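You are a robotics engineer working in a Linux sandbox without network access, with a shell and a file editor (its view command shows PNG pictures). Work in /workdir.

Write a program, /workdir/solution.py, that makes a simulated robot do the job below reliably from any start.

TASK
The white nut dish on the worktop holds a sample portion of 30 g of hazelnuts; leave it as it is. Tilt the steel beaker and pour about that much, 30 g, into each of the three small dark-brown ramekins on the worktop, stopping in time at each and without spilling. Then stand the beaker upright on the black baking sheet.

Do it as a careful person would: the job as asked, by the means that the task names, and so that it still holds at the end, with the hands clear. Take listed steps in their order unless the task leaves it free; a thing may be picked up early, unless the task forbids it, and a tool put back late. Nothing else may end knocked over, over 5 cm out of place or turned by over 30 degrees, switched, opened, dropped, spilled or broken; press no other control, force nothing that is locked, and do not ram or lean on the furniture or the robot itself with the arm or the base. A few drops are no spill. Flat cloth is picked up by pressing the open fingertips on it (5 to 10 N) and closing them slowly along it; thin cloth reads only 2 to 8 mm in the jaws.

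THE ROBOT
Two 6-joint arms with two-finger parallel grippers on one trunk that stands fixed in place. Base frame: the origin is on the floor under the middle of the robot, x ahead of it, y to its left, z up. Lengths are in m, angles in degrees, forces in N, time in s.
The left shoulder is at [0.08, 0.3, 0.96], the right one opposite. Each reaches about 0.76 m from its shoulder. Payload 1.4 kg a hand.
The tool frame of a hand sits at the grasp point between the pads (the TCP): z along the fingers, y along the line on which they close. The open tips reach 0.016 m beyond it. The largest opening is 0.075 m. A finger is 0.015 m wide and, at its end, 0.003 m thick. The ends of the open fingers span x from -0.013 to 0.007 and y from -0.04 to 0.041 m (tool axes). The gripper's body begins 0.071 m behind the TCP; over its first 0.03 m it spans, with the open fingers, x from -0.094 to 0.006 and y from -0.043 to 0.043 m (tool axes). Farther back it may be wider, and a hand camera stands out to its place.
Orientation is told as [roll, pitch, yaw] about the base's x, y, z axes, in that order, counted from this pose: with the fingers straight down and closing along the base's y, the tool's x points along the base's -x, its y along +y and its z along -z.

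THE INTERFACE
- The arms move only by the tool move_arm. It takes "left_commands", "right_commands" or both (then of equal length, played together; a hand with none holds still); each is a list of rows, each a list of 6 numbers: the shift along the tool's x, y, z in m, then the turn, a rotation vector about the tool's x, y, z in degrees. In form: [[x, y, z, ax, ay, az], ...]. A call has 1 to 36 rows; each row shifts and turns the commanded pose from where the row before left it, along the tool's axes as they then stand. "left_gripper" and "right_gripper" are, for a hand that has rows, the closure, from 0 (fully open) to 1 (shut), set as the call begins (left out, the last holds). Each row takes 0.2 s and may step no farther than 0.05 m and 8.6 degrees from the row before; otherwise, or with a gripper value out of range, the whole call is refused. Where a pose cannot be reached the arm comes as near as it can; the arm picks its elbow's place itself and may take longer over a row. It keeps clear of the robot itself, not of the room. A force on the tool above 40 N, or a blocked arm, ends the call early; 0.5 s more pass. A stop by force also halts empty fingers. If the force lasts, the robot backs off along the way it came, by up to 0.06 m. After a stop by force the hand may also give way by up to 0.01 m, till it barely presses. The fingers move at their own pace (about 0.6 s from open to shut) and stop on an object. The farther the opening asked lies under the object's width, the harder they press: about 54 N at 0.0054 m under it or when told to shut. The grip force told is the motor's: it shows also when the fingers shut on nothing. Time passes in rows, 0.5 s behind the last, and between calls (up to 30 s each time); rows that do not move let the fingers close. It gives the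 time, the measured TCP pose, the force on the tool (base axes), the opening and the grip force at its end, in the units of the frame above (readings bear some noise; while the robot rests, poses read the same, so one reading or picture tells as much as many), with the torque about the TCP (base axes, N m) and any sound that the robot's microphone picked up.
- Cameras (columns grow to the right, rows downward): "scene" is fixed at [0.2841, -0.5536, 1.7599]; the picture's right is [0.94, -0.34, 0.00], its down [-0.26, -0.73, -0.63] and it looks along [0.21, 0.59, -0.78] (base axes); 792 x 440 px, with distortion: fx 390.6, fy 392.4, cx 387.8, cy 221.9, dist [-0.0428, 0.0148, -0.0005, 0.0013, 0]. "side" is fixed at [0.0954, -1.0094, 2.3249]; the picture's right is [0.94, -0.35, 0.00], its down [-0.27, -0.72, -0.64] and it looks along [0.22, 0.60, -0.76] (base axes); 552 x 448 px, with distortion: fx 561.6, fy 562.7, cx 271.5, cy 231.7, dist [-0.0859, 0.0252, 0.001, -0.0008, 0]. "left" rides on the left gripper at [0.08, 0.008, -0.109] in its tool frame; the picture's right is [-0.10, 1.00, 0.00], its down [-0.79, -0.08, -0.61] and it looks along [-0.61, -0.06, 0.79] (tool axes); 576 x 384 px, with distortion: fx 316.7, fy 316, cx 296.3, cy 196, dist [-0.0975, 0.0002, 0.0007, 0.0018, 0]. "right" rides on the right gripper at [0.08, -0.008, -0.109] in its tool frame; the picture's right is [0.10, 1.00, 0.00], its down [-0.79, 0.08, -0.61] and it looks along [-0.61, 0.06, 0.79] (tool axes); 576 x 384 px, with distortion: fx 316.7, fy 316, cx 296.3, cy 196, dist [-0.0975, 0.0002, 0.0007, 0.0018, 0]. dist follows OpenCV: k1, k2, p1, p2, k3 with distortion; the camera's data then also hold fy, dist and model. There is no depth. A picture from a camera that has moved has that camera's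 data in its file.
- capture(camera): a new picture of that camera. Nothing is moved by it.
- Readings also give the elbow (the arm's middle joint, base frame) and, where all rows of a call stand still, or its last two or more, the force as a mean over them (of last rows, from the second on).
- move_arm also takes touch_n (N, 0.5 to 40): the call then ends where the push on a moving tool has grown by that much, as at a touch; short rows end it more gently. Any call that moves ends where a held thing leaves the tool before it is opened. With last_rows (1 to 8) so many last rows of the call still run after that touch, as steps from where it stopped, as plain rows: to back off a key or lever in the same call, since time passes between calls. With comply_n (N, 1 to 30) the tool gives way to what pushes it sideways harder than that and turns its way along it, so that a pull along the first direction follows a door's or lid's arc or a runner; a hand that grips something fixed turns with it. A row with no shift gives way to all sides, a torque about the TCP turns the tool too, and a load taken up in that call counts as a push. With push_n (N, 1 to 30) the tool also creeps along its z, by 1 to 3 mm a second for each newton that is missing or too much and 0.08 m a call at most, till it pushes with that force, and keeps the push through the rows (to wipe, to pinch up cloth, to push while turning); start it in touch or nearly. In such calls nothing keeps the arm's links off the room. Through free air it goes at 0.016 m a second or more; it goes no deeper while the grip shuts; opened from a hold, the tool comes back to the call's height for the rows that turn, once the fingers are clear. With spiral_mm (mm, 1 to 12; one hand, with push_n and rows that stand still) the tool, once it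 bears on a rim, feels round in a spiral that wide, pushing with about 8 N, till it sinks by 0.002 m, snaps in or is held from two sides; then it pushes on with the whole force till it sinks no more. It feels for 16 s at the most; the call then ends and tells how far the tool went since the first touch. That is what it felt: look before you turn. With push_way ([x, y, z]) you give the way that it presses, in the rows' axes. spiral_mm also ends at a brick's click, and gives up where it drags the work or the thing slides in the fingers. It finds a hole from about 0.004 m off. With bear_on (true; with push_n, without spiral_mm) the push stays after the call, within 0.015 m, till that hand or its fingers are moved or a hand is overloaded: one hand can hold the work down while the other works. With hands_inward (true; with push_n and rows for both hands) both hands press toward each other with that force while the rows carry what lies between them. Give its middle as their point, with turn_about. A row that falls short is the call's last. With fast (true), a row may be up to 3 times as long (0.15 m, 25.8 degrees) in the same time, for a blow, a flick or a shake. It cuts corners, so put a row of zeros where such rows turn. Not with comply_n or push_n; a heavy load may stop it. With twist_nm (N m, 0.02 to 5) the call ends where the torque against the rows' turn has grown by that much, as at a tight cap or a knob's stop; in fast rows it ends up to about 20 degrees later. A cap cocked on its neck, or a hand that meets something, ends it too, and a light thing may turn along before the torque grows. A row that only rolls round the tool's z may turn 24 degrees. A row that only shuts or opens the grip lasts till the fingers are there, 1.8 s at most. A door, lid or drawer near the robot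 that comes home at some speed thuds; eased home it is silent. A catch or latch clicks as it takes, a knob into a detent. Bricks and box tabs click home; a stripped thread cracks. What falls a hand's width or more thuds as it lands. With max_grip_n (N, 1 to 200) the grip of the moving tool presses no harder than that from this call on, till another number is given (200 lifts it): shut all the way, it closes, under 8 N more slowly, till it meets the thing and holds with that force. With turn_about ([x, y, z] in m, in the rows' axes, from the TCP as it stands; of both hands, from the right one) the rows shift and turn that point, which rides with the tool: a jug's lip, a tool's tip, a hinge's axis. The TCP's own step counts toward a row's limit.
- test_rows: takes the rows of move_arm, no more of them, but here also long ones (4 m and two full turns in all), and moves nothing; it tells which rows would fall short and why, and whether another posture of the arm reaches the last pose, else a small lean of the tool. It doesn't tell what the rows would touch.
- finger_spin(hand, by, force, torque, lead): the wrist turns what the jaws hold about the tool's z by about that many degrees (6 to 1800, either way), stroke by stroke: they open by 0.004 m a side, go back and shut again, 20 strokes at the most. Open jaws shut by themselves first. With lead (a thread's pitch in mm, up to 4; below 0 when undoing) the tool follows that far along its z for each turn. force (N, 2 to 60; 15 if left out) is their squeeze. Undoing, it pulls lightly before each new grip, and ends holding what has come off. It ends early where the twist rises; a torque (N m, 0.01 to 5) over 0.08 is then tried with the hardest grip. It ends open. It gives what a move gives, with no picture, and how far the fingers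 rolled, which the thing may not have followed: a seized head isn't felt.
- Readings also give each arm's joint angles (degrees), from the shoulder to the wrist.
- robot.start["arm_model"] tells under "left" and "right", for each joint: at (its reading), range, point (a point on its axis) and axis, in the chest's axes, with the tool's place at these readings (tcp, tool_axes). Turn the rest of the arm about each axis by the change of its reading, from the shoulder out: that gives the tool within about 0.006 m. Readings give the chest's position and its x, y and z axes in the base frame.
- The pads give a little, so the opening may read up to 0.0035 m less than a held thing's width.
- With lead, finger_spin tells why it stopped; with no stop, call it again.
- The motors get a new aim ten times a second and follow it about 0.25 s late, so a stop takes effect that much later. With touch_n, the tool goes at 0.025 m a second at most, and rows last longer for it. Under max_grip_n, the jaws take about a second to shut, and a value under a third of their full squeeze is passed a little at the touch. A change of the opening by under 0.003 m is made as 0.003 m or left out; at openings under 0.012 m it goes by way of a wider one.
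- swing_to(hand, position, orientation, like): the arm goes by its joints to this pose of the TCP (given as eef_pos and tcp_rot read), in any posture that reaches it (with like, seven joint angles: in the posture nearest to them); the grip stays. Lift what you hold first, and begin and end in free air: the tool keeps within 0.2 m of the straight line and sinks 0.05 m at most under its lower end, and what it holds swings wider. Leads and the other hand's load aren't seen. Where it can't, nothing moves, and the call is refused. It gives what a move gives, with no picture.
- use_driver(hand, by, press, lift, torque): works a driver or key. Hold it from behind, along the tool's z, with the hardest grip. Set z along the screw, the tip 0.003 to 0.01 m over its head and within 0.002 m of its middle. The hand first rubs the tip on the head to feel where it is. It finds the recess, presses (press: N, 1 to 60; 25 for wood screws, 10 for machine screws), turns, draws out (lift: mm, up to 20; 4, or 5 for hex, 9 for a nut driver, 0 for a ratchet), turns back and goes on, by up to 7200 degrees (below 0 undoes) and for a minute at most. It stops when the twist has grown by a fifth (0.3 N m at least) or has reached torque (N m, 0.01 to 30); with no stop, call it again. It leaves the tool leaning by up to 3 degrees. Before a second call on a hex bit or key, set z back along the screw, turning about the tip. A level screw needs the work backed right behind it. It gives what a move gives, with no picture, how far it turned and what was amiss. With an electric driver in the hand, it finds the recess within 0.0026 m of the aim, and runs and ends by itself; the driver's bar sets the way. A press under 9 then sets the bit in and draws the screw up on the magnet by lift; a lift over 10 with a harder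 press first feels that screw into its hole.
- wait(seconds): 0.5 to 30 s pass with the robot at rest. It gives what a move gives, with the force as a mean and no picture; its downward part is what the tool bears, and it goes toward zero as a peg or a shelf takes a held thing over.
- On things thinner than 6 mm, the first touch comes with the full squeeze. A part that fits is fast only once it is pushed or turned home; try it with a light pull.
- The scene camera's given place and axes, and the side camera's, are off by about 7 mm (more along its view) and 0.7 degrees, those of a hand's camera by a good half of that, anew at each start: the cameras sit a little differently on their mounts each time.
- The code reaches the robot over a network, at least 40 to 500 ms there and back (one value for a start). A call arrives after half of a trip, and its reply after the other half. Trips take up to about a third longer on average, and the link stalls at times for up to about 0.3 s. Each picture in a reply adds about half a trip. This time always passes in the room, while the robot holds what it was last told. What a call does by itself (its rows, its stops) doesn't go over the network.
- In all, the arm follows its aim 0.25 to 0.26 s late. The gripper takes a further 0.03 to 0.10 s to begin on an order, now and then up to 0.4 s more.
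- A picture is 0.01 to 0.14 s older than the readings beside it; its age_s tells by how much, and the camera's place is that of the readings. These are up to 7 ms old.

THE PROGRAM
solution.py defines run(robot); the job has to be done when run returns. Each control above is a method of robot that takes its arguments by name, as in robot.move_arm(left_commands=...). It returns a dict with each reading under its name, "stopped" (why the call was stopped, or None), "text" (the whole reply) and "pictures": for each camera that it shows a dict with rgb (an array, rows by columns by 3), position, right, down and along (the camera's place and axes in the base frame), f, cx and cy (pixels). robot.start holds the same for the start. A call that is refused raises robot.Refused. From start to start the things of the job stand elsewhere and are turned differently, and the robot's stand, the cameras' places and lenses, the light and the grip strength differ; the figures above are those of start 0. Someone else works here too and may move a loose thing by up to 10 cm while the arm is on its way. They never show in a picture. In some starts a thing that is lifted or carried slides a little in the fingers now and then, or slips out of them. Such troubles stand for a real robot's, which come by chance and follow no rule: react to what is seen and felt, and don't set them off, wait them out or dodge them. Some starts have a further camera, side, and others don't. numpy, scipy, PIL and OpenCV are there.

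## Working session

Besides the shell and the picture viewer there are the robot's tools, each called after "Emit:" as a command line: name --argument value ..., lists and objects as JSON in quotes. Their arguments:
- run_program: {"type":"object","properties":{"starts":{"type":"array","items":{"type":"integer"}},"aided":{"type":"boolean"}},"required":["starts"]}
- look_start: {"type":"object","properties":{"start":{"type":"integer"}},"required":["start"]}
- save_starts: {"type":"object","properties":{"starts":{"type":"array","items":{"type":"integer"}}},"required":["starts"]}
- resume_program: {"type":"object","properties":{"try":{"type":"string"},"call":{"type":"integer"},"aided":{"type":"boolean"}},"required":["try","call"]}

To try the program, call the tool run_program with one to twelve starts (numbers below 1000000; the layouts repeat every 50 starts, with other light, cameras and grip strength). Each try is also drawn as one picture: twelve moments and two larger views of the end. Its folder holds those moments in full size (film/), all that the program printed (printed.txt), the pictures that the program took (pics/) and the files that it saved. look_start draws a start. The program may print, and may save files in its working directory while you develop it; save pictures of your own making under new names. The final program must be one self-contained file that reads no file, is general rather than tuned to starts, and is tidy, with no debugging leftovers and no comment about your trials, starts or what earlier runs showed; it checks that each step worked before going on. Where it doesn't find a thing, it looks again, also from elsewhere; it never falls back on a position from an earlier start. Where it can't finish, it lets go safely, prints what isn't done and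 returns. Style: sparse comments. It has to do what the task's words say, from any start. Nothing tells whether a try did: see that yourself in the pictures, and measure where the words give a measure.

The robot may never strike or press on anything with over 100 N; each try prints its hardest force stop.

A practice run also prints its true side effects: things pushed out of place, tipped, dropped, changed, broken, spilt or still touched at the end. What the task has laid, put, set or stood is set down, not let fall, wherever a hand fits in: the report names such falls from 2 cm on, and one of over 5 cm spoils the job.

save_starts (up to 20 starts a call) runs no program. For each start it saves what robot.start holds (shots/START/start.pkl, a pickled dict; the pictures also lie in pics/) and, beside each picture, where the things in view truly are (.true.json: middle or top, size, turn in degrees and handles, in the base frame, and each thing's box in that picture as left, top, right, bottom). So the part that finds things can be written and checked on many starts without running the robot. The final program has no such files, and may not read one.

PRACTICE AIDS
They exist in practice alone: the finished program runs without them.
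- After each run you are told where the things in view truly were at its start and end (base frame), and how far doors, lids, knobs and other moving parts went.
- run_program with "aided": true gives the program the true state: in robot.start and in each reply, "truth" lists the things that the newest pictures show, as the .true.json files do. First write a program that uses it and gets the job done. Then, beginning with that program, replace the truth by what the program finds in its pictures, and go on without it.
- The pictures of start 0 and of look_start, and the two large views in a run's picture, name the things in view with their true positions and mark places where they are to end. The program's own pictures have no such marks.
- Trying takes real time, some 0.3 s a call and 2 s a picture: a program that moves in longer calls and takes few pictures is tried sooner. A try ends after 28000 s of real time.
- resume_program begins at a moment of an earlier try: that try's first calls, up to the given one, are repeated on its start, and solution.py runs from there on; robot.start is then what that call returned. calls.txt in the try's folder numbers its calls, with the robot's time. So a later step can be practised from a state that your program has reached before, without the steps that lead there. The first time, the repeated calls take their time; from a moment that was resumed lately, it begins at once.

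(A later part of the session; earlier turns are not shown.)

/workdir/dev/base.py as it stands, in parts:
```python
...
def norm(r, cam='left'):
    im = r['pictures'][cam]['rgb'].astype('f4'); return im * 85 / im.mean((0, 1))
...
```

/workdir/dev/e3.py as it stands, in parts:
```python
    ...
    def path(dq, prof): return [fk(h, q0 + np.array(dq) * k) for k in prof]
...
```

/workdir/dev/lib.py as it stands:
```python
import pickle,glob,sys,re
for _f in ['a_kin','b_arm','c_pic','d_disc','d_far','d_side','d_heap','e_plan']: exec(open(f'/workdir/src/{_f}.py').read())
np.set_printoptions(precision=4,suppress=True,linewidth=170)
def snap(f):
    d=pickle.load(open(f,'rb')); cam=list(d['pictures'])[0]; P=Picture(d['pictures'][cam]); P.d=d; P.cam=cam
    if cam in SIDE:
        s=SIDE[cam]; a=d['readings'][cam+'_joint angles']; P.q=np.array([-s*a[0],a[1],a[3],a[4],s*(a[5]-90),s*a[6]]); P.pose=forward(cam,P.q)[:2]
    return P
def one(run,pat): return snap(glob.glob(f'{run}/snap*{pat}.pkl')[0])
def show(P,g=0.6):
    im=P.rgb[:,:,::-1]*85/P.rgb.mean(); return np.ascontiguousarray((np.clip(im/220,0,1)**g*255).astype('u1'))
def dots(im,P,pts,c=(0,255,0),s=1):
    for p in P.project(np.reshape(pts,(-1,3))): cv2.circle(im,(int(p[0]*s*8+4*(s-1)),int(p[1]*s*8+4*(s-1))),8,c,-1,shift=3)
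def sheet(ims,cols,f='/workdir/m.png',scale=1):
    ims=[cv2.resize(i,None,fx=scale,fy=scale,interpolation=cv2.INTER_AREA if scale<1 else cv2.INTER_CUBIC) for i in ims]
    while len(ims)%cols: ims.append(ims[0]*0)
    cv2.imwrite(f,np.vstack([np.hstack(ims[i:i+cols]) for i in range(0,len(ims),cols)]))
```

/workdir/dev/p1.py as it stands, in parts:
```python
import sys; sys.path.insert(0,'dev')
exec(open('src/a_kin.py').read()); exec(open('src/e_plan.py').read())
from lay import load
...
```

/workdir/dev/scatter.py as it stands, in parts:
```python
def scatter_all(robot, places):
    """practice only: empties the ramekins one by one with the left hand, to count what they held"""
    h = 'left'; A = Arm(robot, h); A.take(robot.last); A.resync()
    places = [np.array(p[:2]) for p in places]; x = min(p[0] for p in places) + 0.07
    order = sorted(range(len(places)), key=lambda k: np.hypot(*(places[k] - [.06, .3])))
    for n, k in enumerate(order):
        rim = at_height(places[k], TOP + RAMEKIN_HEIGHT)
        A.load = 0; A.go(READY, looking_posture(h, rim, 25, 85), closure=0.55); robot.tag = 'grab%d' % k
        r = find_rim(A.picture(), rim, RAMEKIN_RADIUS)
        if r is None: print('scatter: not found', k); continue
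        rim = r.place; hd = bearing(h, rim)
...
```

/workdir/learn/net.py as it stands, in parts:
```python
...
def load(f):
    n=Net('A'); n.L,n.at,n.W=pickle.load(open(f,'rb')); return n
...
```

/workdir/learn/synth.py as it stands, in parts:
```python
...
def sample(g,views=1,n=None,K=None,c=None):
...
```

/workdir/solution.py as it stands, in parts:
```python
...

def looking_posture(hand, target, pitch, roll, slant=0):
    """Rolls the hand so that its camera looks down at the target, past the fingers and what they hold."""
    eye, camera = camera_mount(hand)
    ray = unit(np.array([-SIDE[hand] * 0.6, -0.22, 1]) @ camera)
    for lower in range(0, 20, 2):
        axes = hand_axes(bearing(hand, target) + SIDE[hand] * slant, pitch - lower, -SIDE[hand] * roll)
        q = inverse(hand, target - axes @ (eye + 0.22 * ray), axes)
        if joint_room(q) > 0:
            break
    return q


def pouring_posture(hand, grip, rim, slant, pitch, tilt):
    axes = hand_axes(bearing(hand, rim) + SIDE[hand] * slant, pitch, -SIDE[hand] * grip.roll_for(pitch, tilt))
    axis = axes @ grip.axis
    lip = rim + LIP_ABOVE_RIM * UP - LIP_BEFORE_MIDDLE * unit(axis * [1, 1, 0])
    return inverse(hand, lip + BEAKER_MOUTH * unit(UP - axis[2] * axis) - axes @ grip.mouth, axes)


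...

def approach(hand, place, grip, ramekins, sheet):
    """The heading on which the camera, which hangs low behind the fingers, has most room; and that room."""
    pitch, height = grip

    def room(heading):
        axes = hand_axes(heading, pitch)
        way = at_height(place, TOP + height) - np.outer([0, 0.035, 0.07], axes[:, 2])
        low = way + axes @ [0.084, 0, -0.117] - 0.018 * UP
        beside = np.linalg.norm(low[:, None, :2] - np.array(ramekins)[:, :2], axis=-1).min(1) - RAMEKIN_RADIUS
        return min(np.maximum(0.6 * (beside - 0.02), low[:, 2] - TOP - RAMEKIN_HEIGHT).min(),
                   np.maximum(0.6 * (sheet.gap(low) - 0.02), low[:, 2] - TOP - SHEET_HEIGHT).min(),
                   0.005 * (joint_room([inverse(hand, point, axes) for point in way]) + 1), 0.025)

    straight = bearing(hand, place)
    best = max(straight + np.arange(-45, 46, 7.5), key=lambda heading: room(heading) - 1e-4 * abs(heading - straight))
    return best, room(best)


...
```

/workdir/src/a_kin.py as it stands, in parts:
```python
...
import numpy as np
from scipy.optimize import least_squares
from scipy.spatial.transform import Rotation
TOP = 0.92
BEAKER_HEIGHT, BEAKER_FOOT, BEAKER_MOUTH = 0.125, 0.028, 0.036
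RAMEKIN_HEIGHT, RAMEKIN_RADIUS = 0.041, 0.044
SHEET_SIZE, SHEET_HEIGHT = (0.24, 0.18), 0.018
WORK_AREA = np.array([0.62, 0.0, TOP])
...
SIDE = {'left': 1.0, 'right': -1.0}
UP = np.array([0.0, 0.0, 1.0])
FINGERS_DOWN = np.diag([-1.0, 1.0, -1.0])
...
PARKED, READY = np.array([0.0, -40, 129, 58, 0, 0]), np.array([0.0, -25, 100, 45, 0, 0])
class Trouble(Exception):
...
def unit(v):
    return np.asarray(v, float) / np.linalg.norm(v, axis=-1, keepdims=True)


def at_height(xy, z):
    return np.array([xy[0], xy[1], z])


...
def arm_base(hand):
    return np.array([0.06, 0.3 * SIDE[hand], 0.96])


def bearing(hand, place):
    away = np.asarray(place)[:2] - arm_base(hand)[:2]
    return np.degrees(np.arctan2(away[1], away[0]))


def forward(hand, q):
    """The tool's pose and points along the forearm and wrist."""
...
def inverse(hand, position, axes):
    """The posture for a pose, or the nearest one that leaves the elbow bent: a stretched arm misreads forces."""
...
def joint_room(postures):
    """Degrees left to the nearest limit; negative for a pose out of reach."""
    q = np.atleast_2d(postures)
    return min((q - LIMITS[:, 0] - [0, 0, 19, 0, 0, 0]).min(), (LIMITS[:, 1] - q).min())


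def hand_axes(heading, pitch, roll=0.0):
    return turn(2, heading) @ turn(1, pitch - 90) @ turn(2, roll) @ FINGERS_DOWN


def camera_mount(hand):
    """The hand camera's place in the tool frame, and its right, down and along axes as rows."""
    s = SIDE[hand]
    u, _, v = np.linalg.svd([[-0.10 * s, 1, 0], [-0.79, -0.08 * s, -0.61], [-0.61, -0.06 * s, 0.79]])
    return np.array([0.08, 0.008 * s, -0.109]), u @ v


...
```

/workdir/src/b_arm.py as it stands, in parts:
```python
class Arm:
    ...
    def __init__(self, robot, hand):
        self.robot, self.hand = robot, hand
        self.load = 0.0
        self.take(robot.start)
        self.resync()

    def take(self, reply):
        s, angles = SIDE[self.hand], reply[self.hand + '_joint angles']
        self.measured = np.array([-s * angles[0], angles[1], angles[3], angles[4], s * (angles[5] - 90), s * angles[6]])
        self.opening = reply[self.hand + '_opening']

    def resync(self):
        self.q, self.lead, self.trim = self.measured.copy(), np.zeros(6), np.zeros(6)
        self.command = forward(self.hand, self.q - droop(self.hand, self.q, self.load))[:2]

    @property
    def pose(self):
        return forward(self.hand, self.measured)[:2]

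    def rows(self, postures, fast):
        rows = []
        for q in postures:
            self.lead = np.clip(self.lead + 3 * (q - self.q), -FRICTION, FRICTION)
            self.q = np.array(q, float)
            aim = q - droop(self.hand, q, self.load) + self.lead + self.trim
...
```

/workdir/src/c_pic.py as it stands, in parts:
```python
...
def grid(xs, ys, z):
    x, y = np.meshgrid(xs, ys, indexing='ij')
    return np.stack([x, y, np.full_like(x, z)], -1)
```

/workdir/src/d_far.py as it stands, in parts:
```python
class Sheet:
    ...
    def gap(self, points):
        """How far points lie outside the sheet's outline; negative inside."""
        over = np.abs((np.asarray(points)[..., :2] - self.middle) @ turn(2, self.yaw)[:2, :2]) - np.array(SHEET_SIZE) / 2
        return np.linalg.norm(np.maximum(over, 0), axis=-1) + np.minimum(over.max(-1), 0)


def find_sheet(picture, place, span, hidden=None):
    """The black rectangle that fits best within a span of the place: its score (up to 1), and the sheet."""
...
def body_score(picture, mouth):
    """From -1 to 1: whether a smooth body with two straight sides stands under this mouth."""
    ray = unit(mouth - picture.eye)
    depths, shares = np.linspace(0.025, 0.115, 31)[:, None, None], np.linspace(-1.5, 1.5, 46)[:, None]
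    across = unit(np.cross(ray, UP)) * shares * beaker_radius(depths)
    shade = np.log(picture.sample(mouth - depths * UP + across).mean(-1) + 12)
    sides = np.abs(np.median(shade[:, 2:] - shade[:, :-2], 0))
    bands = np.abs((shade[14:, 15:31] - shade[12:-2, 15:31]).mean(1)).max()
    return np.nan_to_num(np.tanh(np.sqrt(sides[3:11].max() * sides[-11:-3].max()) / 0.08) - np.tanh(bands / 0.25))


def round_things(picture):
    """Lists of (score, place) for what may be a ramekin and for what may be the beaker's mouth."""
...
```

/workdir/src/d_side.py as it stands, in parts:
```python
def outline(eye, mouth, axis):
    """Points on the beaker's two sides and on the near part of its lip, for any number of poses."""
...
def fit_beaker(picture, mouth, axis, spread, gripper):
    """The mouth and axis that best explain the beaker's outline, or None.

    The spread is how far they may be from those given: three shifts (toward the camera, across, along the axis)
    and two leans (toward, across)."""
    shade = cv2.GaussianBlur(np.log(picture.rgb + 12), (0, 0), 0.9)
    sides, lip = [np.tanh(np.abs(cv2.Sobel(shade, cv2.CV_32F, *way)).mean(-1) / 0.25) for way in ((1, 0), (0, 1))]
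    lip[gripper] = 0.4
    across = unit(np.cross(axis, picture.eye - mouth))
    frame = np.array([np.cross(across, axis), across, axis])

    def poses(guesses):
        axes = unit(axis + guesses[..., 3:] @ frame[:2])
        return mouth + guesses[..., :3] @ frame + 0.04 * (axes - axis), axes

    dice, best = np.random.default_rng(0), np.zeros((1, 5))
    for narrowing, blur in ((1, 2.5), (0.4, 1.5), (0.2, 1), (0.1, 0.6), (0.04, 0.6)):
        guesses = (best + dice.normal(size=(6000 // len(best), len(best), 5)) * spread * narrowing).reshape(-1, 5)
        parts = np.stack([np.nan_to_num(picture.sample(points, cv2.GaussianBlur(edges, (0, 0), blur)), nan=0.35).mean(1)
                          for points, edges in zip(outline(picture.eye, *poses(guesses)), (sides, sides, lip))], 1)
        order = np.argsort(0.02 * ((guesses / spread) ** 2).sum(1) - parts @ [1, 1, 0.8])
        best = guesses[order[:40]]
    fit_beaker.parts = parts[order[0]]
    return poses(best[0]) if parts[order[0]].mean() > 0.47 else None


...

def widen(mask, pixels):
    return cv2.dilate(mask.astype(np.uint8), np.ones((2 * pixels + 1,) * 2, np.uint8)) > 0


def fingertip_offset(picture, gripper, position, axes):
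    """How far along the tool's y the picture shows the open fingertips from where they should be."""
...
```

View /workdir/m.png

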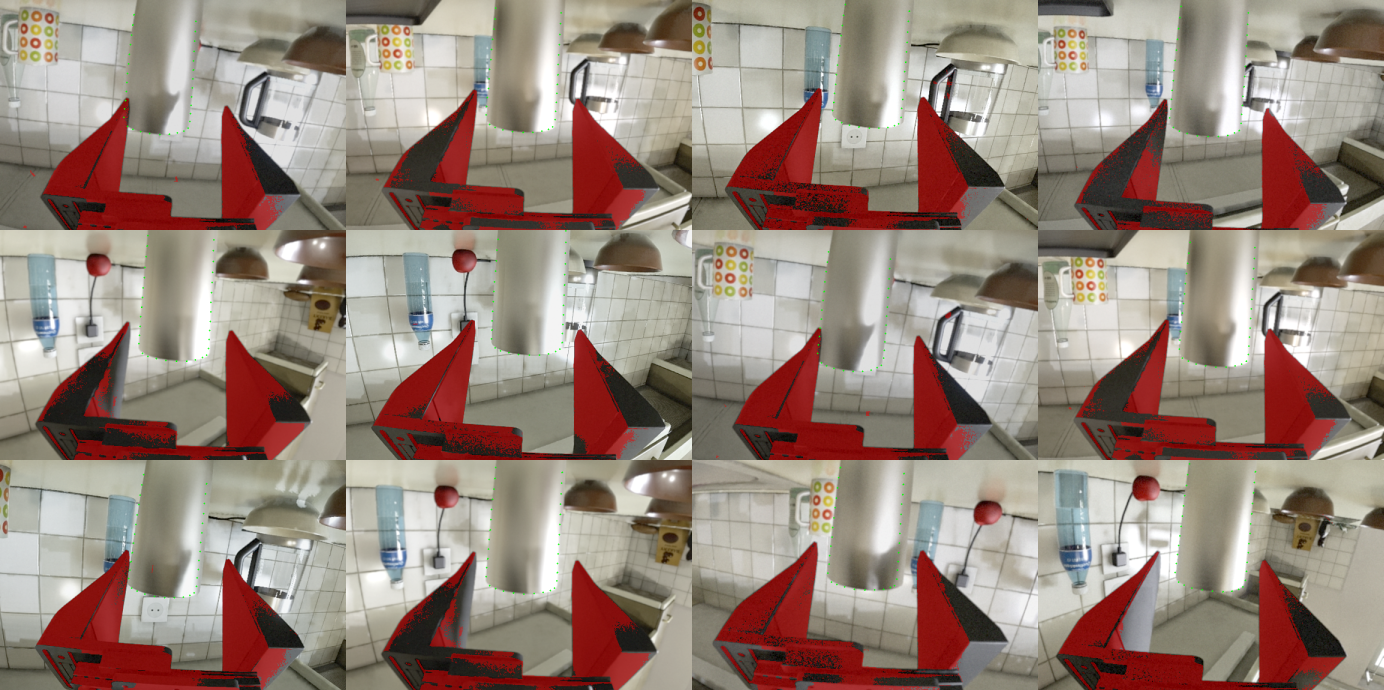

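```bash
cd /workdir; python - <<'E'
s=open('src/d_side.py').read()
s=s.replace('''"""The mouth and axis that best explain the beaker's outline, or None.''','''"""The mouth and axis that best explain the beaker's outline, and a score up to 1.''')
s=s.replace('''    fit_beaker.parts = parts[order[0]]
    return poses(best[0]) if parts[order[0]].mean() > 0.47 else None
''','''    mouth, axis = poses(best[0])
    left, right, _ = outline(picture.eye, mouth, axis)
    bands = picture.sample(np.linspace(left, right, 9)[2:-2, 3:], lip)
    return mouth, axis, parts[order[0]].mean() - np.nan_to_num(bands - 0.2).mean()
''').replace("    lip[gripper] = 0.4\n","    lip[cv2.dilate(gripper.astype(np.uint8), np.ones((7, 15), np.uint8)) > 0] = 0.4\n")
s=s.replace('''def widen(mask, pixels):
    return cv2.dilate(mask.astype(np.uint8), np.ones((2 * pixels + 1,) * 2, np.uint8)) > 0


''','')
open('src/d_side.py','w').write(s)
s=open('src/d_far.py').read()
s=s.replace('''    sides = np.abs(np.median''','''    shade = shade[np.isfinite(shade).all(1)]
    if len(shade) < 16:
        return 0.5
    sides = np.abs(np.median''').replace("return np.nan_to_num(np.tanh(np.sqrt(sides[3:11].max() * sides[-11:-3].max()) / 0.08) - np.tanh(bands / 0.25))","return np.tanh(np.sqrt(sides[3:11].max() * sides[-11:-3].max()) / 0.08) - np.tanh(bands / 0.25)")
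s+='''

def merge(candidates, least, most):
    """The best-supported places among (score, place, weight) from several cameras."""
    left, found = sorted(candidates, key=lambda c: -c[0]), []
    while left:
        near = [c for c in left if distance(c[1], left[0][1]) < 0.065]
        left = [c for c in left if distance(c[1], near[0][1]) >= 0.065]
        score = near[0][0] + sum(max(c[0] - 0.35, 0) for c in near[1:])
        if score > least:
            found.append((score, np.average([c[1][:2] for c in near], 0, [c[2] * max(c[0], 0.1) ** 4 for c in near])))
    return [place for _, place in sorted(found, key=lambda f: -f[0])[:most]]


def survey(pictures, beaker_stands):
    """Where these pictures show the ramekins, the beaker and the sheet; None for what they do not show."""
    bowls, mouths, sheets = [], [], []
    for picture in pictures:
        weight = np.linalg.norm(picture.eye - WORK_AREA) ** -2
        ramekins, beakers = round_things(picture)
        score, mouth = max(beakers, key=lambda c: c[0])
        if score > 0.78:
            way = unit(mouth - picture.eye)
            ramekins = [c for c in ramekins if np.linalg.norm(np.cross(c[1] - mouth, way)) > 0.025]
        bowls += [(*c, weight) for c in ramekins]
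        mouths += [(*c, weight) for c in beakers]
        sheets.append(find_sheet(picture, WORK_AREA, 0.55))
    ramekins = merge(bowls, 0.48, 3)
    beakers = [b for b in merge(mouths, 0.66, 3) if beaker_stands and all(distance(b, r) > 0.06 for r in ramekins)]
    score, sheet = max(sheets, key=lambda s: s[0])
    return ramekins, beakers[0] if beakers else None, sheet if score > 0.64 else None
'''
s=s.replace("def survey(pictures, beaker_stands):","def survey(pictures):").replace("if beaker_stands and all","if all")
open('src/d_far.py','w').write(s)
s=open('src/a_kin.py').read()
s=s.replace("def at_height(","def distance(a, b):\n    return np.linalg.norm(np.asarray(a)[..., :2] - np.asarray(b)[..., :2], axis=-1)\n\n\ndef at_height(")
s=s.replace("from scipy.optimize import least_squares","from scipy.optimize import least_squares, linear_sum_assignment")
open('src/a_kin.py','w').write(s)
s=open('src/b_arm.py').read()
s=s.replace('''        self.take(robot.start)
        self.resync()
''','''        self.take(robot.start)
        self.restart()
''').replace("    def resync(self):","    def restart(self):")
s=s.replace('''    @property
    def pose(self):''','''    def anchor(self):
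        """Makes the robot's commanded pose the one kept here again."""
        position, axes = self.command
        angles = Rotation.from_matrix(axes @ FINGERS_DOWN).as_euler('xyz', degrees=True)
        self.take(self.robot.swing_to(hand=self.hand, position=position.tolist(), orientation=angles.tolist()))

    @property
    def pose(self):''')
s=s.replace('''                self.resync()
                raise Trouble(f'the {self.hand} arm was stopped: {reply["stopped"]}')
''','''                self.restart()
                self.adrift = True
                raise Trouble(f'the {self.hand} arm was stopped: {reply["stopped"]}')
            self.adrift |= 'out of reach' in reply['text']
''').replace("        self.load = 0.0\n","        self.load, self.adrift = 0.0, False\n")
s=s.replace('''        self.take(self.robot.swing_to(hand=self.hand, position=position.tolist(), orientation=angles.tolist()))
''','''        self.take(self.robot.swing_to(hand=self.hand, position=position.tolist(), orientation=angles.tolist()))
        self.adrift = False
''')
open('src/b_arm.py','w').write(s)
E
sed -i 's/A.resync()/A.restart()/' dev/scatter.py
cat > src/e_plan.py <<'E'


# Planning.

STANDOFF = 0.065
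FIRM_STRETCH = 0.35
LIP_ABOVE_RIM, LIP_BEFORE_MIDDLE = 0.030, 0.010
LOOKING_TILT = 76.0


class Grip:
    """Where the beaker's mouth and axis lie in the tool frame.

    A stretch of 0 is the firmest grip; toward 1 the hand is flatter, higher and reaches farther."""

    def __init__(self, stretch):
        self.stretch, self.pitch = stretch, 20 - 18 * stretch
        axes = hand_axes(0, self.pitch)
        self.axis = axes.T @ UP
        self.mouth = axes.T @ [0.026 * stretch ** 2, 0, 0.041 - 0.03 * stretch]

    @property
    def swing(self):
        return np.degrees(np.arcsin(-self.axis[2])) - self.pitch

    def upright(self, mouth, heading):
        """The tool's pose with the beaker upright, as far as the camera stays clear of the worktop."""
        axes = hand_axes(heading, self.pitch + np.clip(self.swing, -3, 20))
        return mouth - BEAKER_HEIGHT * UP - axes @ (self.mouth - BEAKER_HEIGHT * self.axis), axes

    def axes_for(self, hand, heading, pitch, tilt):
        g, p = np.radians([self.pitch, pitch])
        roll = np.arccos((np.cos(np.radians(tilt)) - np.sin(g) * np.sin(p)) / (np.cos(g) * np.cos(p)))
        return hand_axes(heading, pitch, -SIDE[hand] * np.degrees(roll))


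def looking_posture(hand, grip, target, pitch=26, away=0.22):
    """Rolls the hand so that its camera looks down at the target, past the fingers and what they hold."""
    eye, camera = camera_mount(hand)
    ray = unit(np.array([-SIDE[hand] * 0.6, -0.22, 1]) @ camera)
    for pitch in range(pitch, 2, -2):
        heading = bearing(hand, target)
        axes = grip.axes_for(hand, heading, pitch, LOOKING_TILT) if grip else hand_axes(heading, pitch, -SIDE[hand] * 90)
        q = inverse(hand, target - axes @ (eye + away * ray), axes)
        if joint_room(q) > 0:
            break
    return q


def pouring_posture(hand, grip, rim, stance, tilt, ahead=0.0):
    slant, pitch = stance
    axes = grip.axes_for(hand, bearing(hand, rim) + SIDE[hand] * slant, pitch, tilt)
    axis = axes @ grip.axis
    lip = rim + LIP_ABOVE_RIM * UP + (ahead - LIP_BEFORE_MIDDLE) * unit(axis * [1, 1, 0])
    return inverse(hand, lip + BEAKER_MOUTH * unit(UP - axis[2] * axis) - axes @ grip.mouth, axes)


def pouring_stance(hand, grip, rim, tilt):
    """The slant and pitch of the hand that leave the joints most room around this tilt, and that room."""
    def room(stance):
        return joint_room([pouring_posture(hand, grip, rim, stance, tilt + more, ahead)
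                           for more, ahead in ((-20, -0.012), (8, -0.012), (8, 0.01))])

    best = max(itertools.product(range(-5, 51, 5), (2, 6, 10, 14)),
               key=lambda stance: min(room(stance), 4) - 0.03 * abs(stance[0] - 15) - 0.1 * abs(stance[1] - 10))
    return best, room(best)


def can_fill(hand, rim):
    grip = Grip(0)
    return (pouring_stance(hand, grip, rim, 96)[1] > 0
            and joint_room(looking_posture(hand, grip, rim, 16) - looking_posture(hand, grip, rim, 18) + READY) != joint_room(READY))


def approach(hand, grip, mouth, ramekins, sheet=None):
    """The heading on which the camera, which hangs low behind the fingers, has most room; and that room."""
    def room(heading):
        position, axes = grip.upright(mouth, heading)
        way = position - np.outer([0, 0.035, 0.07], axes[:, 2])
        if joint_room([inverse(hand, point, axes) for point in (way[0] + 0.01 * UP, way[-1])]) < 0:
            return -1.0
        low = way + axes @ [0.084, 0, -0.117] - (0.018 + mouth[2] - BEAKER_HEIGHT) * UP
        beside = distance(low[:, None], ramekins).min(1) - RAMEKIN_RADIUS
        rooms = [np.maximum(0.6 * (beside - 0.02), low[:, 2] - RAMEKIN_HEIGHT)]
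        if sheet:
            rooms.append(np.maximum(0.6 * (sheet.gap(low) - 0.02), low[:, 2] - SHEET_HEIGHT))
        return min(np.min(rooms), 0.025)

    straight = bearing(hand, mouth)
    best = max(straight + np.arange(-40, 41, 8), key=lambda heading: room(heading) - 1e-4 * abs(heading - straight))
    return best, room(best)


def choose_grip(hand, mouth, ramekins, sheet):
    """The firmest grip that reaches the beaker, its heading and its room."""
    best = None
    for stretch in np.arange(0, 1.11, 0.05):
        grip = Grip(stretch)
        heading, room = approach(hand, grip, mouth, ramekins, sheet)
        if room > 0.006:
            return grip, heading, room
        if best is None or room > best[2]:
            best = grip, heading, room
    return best if best[2] > -1 else (grip, heading, room)


def relay_spot(giver, grip, taker, height, ramekins, sheet):
    """A free place between the ramekins and the sheet where one hand can stand the beaker and one can take it."""
    spots = grid(np.arange(ramekins[:, 0].min(), 0.72, 0.015), np.arange(-0.3, 0.2, 0.015), height).reshape(-1, 3)
    own = np.minimum(distance(spots[:, None], ramekins).min(1) - RAMEKIN_RADIUS - 0.004, sheet.gap(spots)) - BEAKER_FOOT
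    reach = np.maximum(distance(spots, arm_base(giver)), distance(spots, arm_base(taker)))
    between = (spots[:, 1] < ramekins[:, 1].min() + 0.02) & (spots[:, 1] > sheet.middle[1] - 0.1)
    worth = np.where(between & (own > 0.015), 0.5 * np.minimum(own, 0.05) - 0.25 * np.maximum(reach - 0.66, 0), -1)
    best, most = None, 0.0
    for k in np.argsort(-worth):
        if worth[k] <= most:
            break
        heading, room = approach(giver, grip, spots[k], ramekins, sheet)
        room = min(worth[k], room, approach(taker, Grip(0.15), spots[k], ramekins, sheet)[1])
        if room > most:
            best, most = (spots[k], heading), room
    if best is None:
        raise Trouble('there is no free place to stand the beaker')
    relay_spot.most = most, own[np.abs(spots - best[0]).sum(1).argmin()]
    return best
E
python - <<'E'
s=open('/workdir/src/e_plan.py').read()
a=s.index('def looking_posture'); b=s.index('def pouring_posture')
s=s[:a]+'''def looking_postures(hand, grip, target, pitches, away=0.22):
    """Postures within reach that roll the hand so that its camera looks down at the target, past what it holds."""
    eye, camera = camera_mount(hand)
    sight = eye + away * unit(np.array([-SIDE[hand] * 0.6, -0.22, 1]) @ camera)
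    heading, postures = bearing(hand, target), []
    for pitch in pitches:
        axes = grip.axes_for(hand, heading, pitch, LOOKING_TILT) if grip else hand_axes(heading, pitch, -SIDE[hand] * 90)
        postures.append(inverse(hand, target - axes @ sight, axes))
    return [q for q in postures if joint_room(q) > 0], postures[-1]


def looking_posture(hand, grip, target, pitch=28, away=0.22):
    reached, flattest = looking_postures(hand, grip, target, range(pitch, 2, -2), away)
    return reached[0] if reached else flattest


'''+s[b:]
a=s.index('def can_fill'); b=s.index('def approach')
s=s[:a]+'''def can_fill(hand, rim):
    return pouring_stance(hand, Grip(0), rim, 96)[1] > 0 and bool(looking_postures(hand, Grip(0), rim, [16])[0])


'''+s[b:]
open('/workdir/src/e_plan.py','w').write(s)
E
cat > dev/p2.py <<'E'
exec(open('/workdir/dev/lib.py').read()); sys.path.insert(0,'dev'); from lay import load
import time
def reach(f):
    for d in np.arange(.85,.4,-.004):
        if f(np.array([.06+d,-.3,0])): return round(float(d),3)
for rise in (-.02,0,.02,.04):
    z=lambda p,h:p+(TOP+h+rise)*UP; far=np.array([[5,5.]])
    print(rise,'grip',[reach(lambda p:approach('right',Grip(s),z(p,.125),far)[1]>0) for s in (0,.35,.7,1,1.1)],'view',[reach(lambda p:bool(looking_postures('right',Grip(0),z(p,.041),[k])[0])) for k in (28,22,16,10,4)],'pour',reach(lambda p:pouring_stance('right',Grip(0),z(p,.041),96)[1]>0))
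for k in (28,22,16,10,4):
    t=np.array([.6,-.3,.961]); p,R,_=forward('right',looking_posture('right',Grip(0),t,k)); e=p+R@camera_mount('right')[0]-t; print(k,np.degrees(np.arcsin(unit(e)[2])).round(),(p-t).round(3),end=' | ')
print()
for s,L in load().items():
    rams=np.array([r['centre'][:2] for r in L['ram']]); S=Sheet(L['sheet'][0]['centre'],L['sheet'][0]['yaw']); m=at_height(L['beaker'][0]['centre'],1.045); t=time.time()
    g,hd,room=choose_grip('right',m,rams,S); ok=[can_fill('right',at_height(r,.961)) for r in rams]; o='%d s%.2f r%.3f n%d'%(s,g.stretch,room,sum(ok))
    try: p,h=relay_spot('right',g,'left',1.045,rams,S); o+=' (%.2f,%.2f) L%.2f %.3f own %.3f'%(p[0],p[1],distance(p,arm_base('left')),*relay_spot.most)
    except Trouble: o+=' NONE'
    print(o+('' if all(can_fill('left',at_height(r,.961)) for r,k in zip(rams,ok) if not k) else ' LEFT?'),end=' | ' if s%2 else '\n')
print(time.time()-t)
E
python dev/p2.py; ls learn/*.npz
```

```text
-0.02 grip [0.71, 0.73, 0.754, 0.778, 0.786] view [0.686, 0.718, 0.75, 0.778, 0.802] pour 0.738
0 grip [0.706, 0.726, 0.75, 0.77, 0.778] view [0.674, 0.71, 0.742, 0.774, 0.798] pour 0.738
0.02 grip [0.698, 0.718, 0.742, 0.766, 0.774] view [0.662, 0.698, 0.734, 0.766, 0.794] pour 0.734
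0.04 grip [0.686, 0.71, 0.734, 0.758, 0.766] view [0.65, 0.686, 0.722, 0.758, 0.786] pour 0.73
28 54.0 [-0.003 -0.     0.128] | 22 49.0 [-0.017 -0.004  0.126] | 16 43.0 [-0.03  -0.008  0.124] | 10 36.0 [-0.043 -0.012  0.12 ] | 4 30.0 [-0.055 -0.016  0.114] | 
0 s0.00 r0.025 n3 (0.49,-0.09) L0.58 0.025 own 0.055
1 s0.00 r0.025 n2 (0.50,-0.10) L0.60 0.025 own 0.068 | 2 s0.00 r0.021 n1 (0.52,-0.01) L0.56 0.025 own 0.089
3 s0.00 r0.025 n3 (0.50,-0.15) L0.63 0.025 own 0.053 | 4 s0.00 r0.009 n3 (0.65,-0.09) L0.71 0.013 own 0.057
5 s0.55 r0.025 n1 (0.52,-0.12) L0.62 0.025 own 0.073 | 6 s0.00 r0.024 n3 (0.58,-0.09) L0.65 0.025 own 0.071
7 s0.00 r0.025 n3 (0.46,-0.24) L0.67 0.022 own 0.051 | 9 s0.00 r0.021 n2 (0.61,-0.03) L0.64 0.025 own 0.052 | 10 s0.00 r0.025 n3 (0.50,-0.12) L0.61 0.025 own 0.051
12 s0.00 r0.025 n2 (0.49,-0.12) L0.60 0.025 own 0.052
13 s1.05 r0.025 n2 (0.53,-0.12) L0.63 0.025 own 0.093 | 14 s0.00 r0.012 n3 (0.62,-0.09) L0.68 0.010 own 0.035
15 s0.95 r0.025 n1 (0.55,-0.09) L0.63 0.025 own 0.058 | 16 s0.00 r0.025 n3 (0.50,-0.16) L0.64 0.025 own 0.056
17 s0.00 r0.025 n3 (0.44,-0.13) L0.58 0.025 own 0.060 | 18 s0.90 r0.024 n1 (0.65,0.00) L0.66 0.025 own 0.059
19 s0.00 r0.025 n2 (0.54,-0.15) L0.66 0.025 own 0.065 | 20 s0.00 r0.021 n3 (0.39,-0.09) L0.51 0.023 own 0.046
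21 s0.20 r0.025 n2 (0.61,-0.15) L0.71 0.012 own 0.060 | 22 s0.00 r0.025 n2 (0.50,-0.12) L0.61 0.025 own 0.075
23 s0.00 r0.025 n3 (0.46,-0.15) L0.60 0.025 own 0.056 | 24 s0.00 r0.025 n3 (0.58,-0.13) L0.68 0.020 own 0.048
25 s0.00 r0.025 n3 (0.50,-0.15) L0.63 0.025 own 0.060 | 26 s0.00 r0.025 n2 (0.45,-0.07) L0.54 0.025 own 0.087
27 s0.00 r0.025 n3 (0.45,-0.16) L0.61 0.025 own 0.055 | 28 s0.00 r0.014 n3 (0.61,-0.04) L0.65 0.015 own 0.049
29 s0.00 r0.025 n3 (0.56,-0.21) L0.71 0.011 own 0.058 | 30 s0.00 r0.025 n3 (0.51,-0.13) L0.62 0.025 own 0.066
31 s0.85 r0.019 n1 (0.58,-0.06) L0.63 0.025 own 0.054 | 32 s0.00 r0.017 n3 (0.59,-0.07) L0.65 0.021 own 0.051
33 s0.00 r0.014 n3 (0.61,-0.15) L0.71 0.010 own 0.046 | 34 s0.00 r0.025 n3 (0.49,-0.19) L0.66 0.025 own 0.068
35 s0.00 r0.025 n2 (0.53,-0.15) L0.65 0.025 own 0.053 | 36 s0.05 r0.025 n2 (0.50,-0.07) L0.58 0.025 own 0.071
37 s0.00 r0.025 n3 (0.46,-0.09) L0.56 0.025 own 0.056 | 38 s0.00 r0.025 n3 (0.51,-0.16) L0.65 0.025 own 0.053
39 s0.00 r0.025 n3 (0.52,-0.12) L0.62 0.025 own 0.051 | 0.10731148719787598
ls: cannot access 'learn/*.npz': No such file or directory
```

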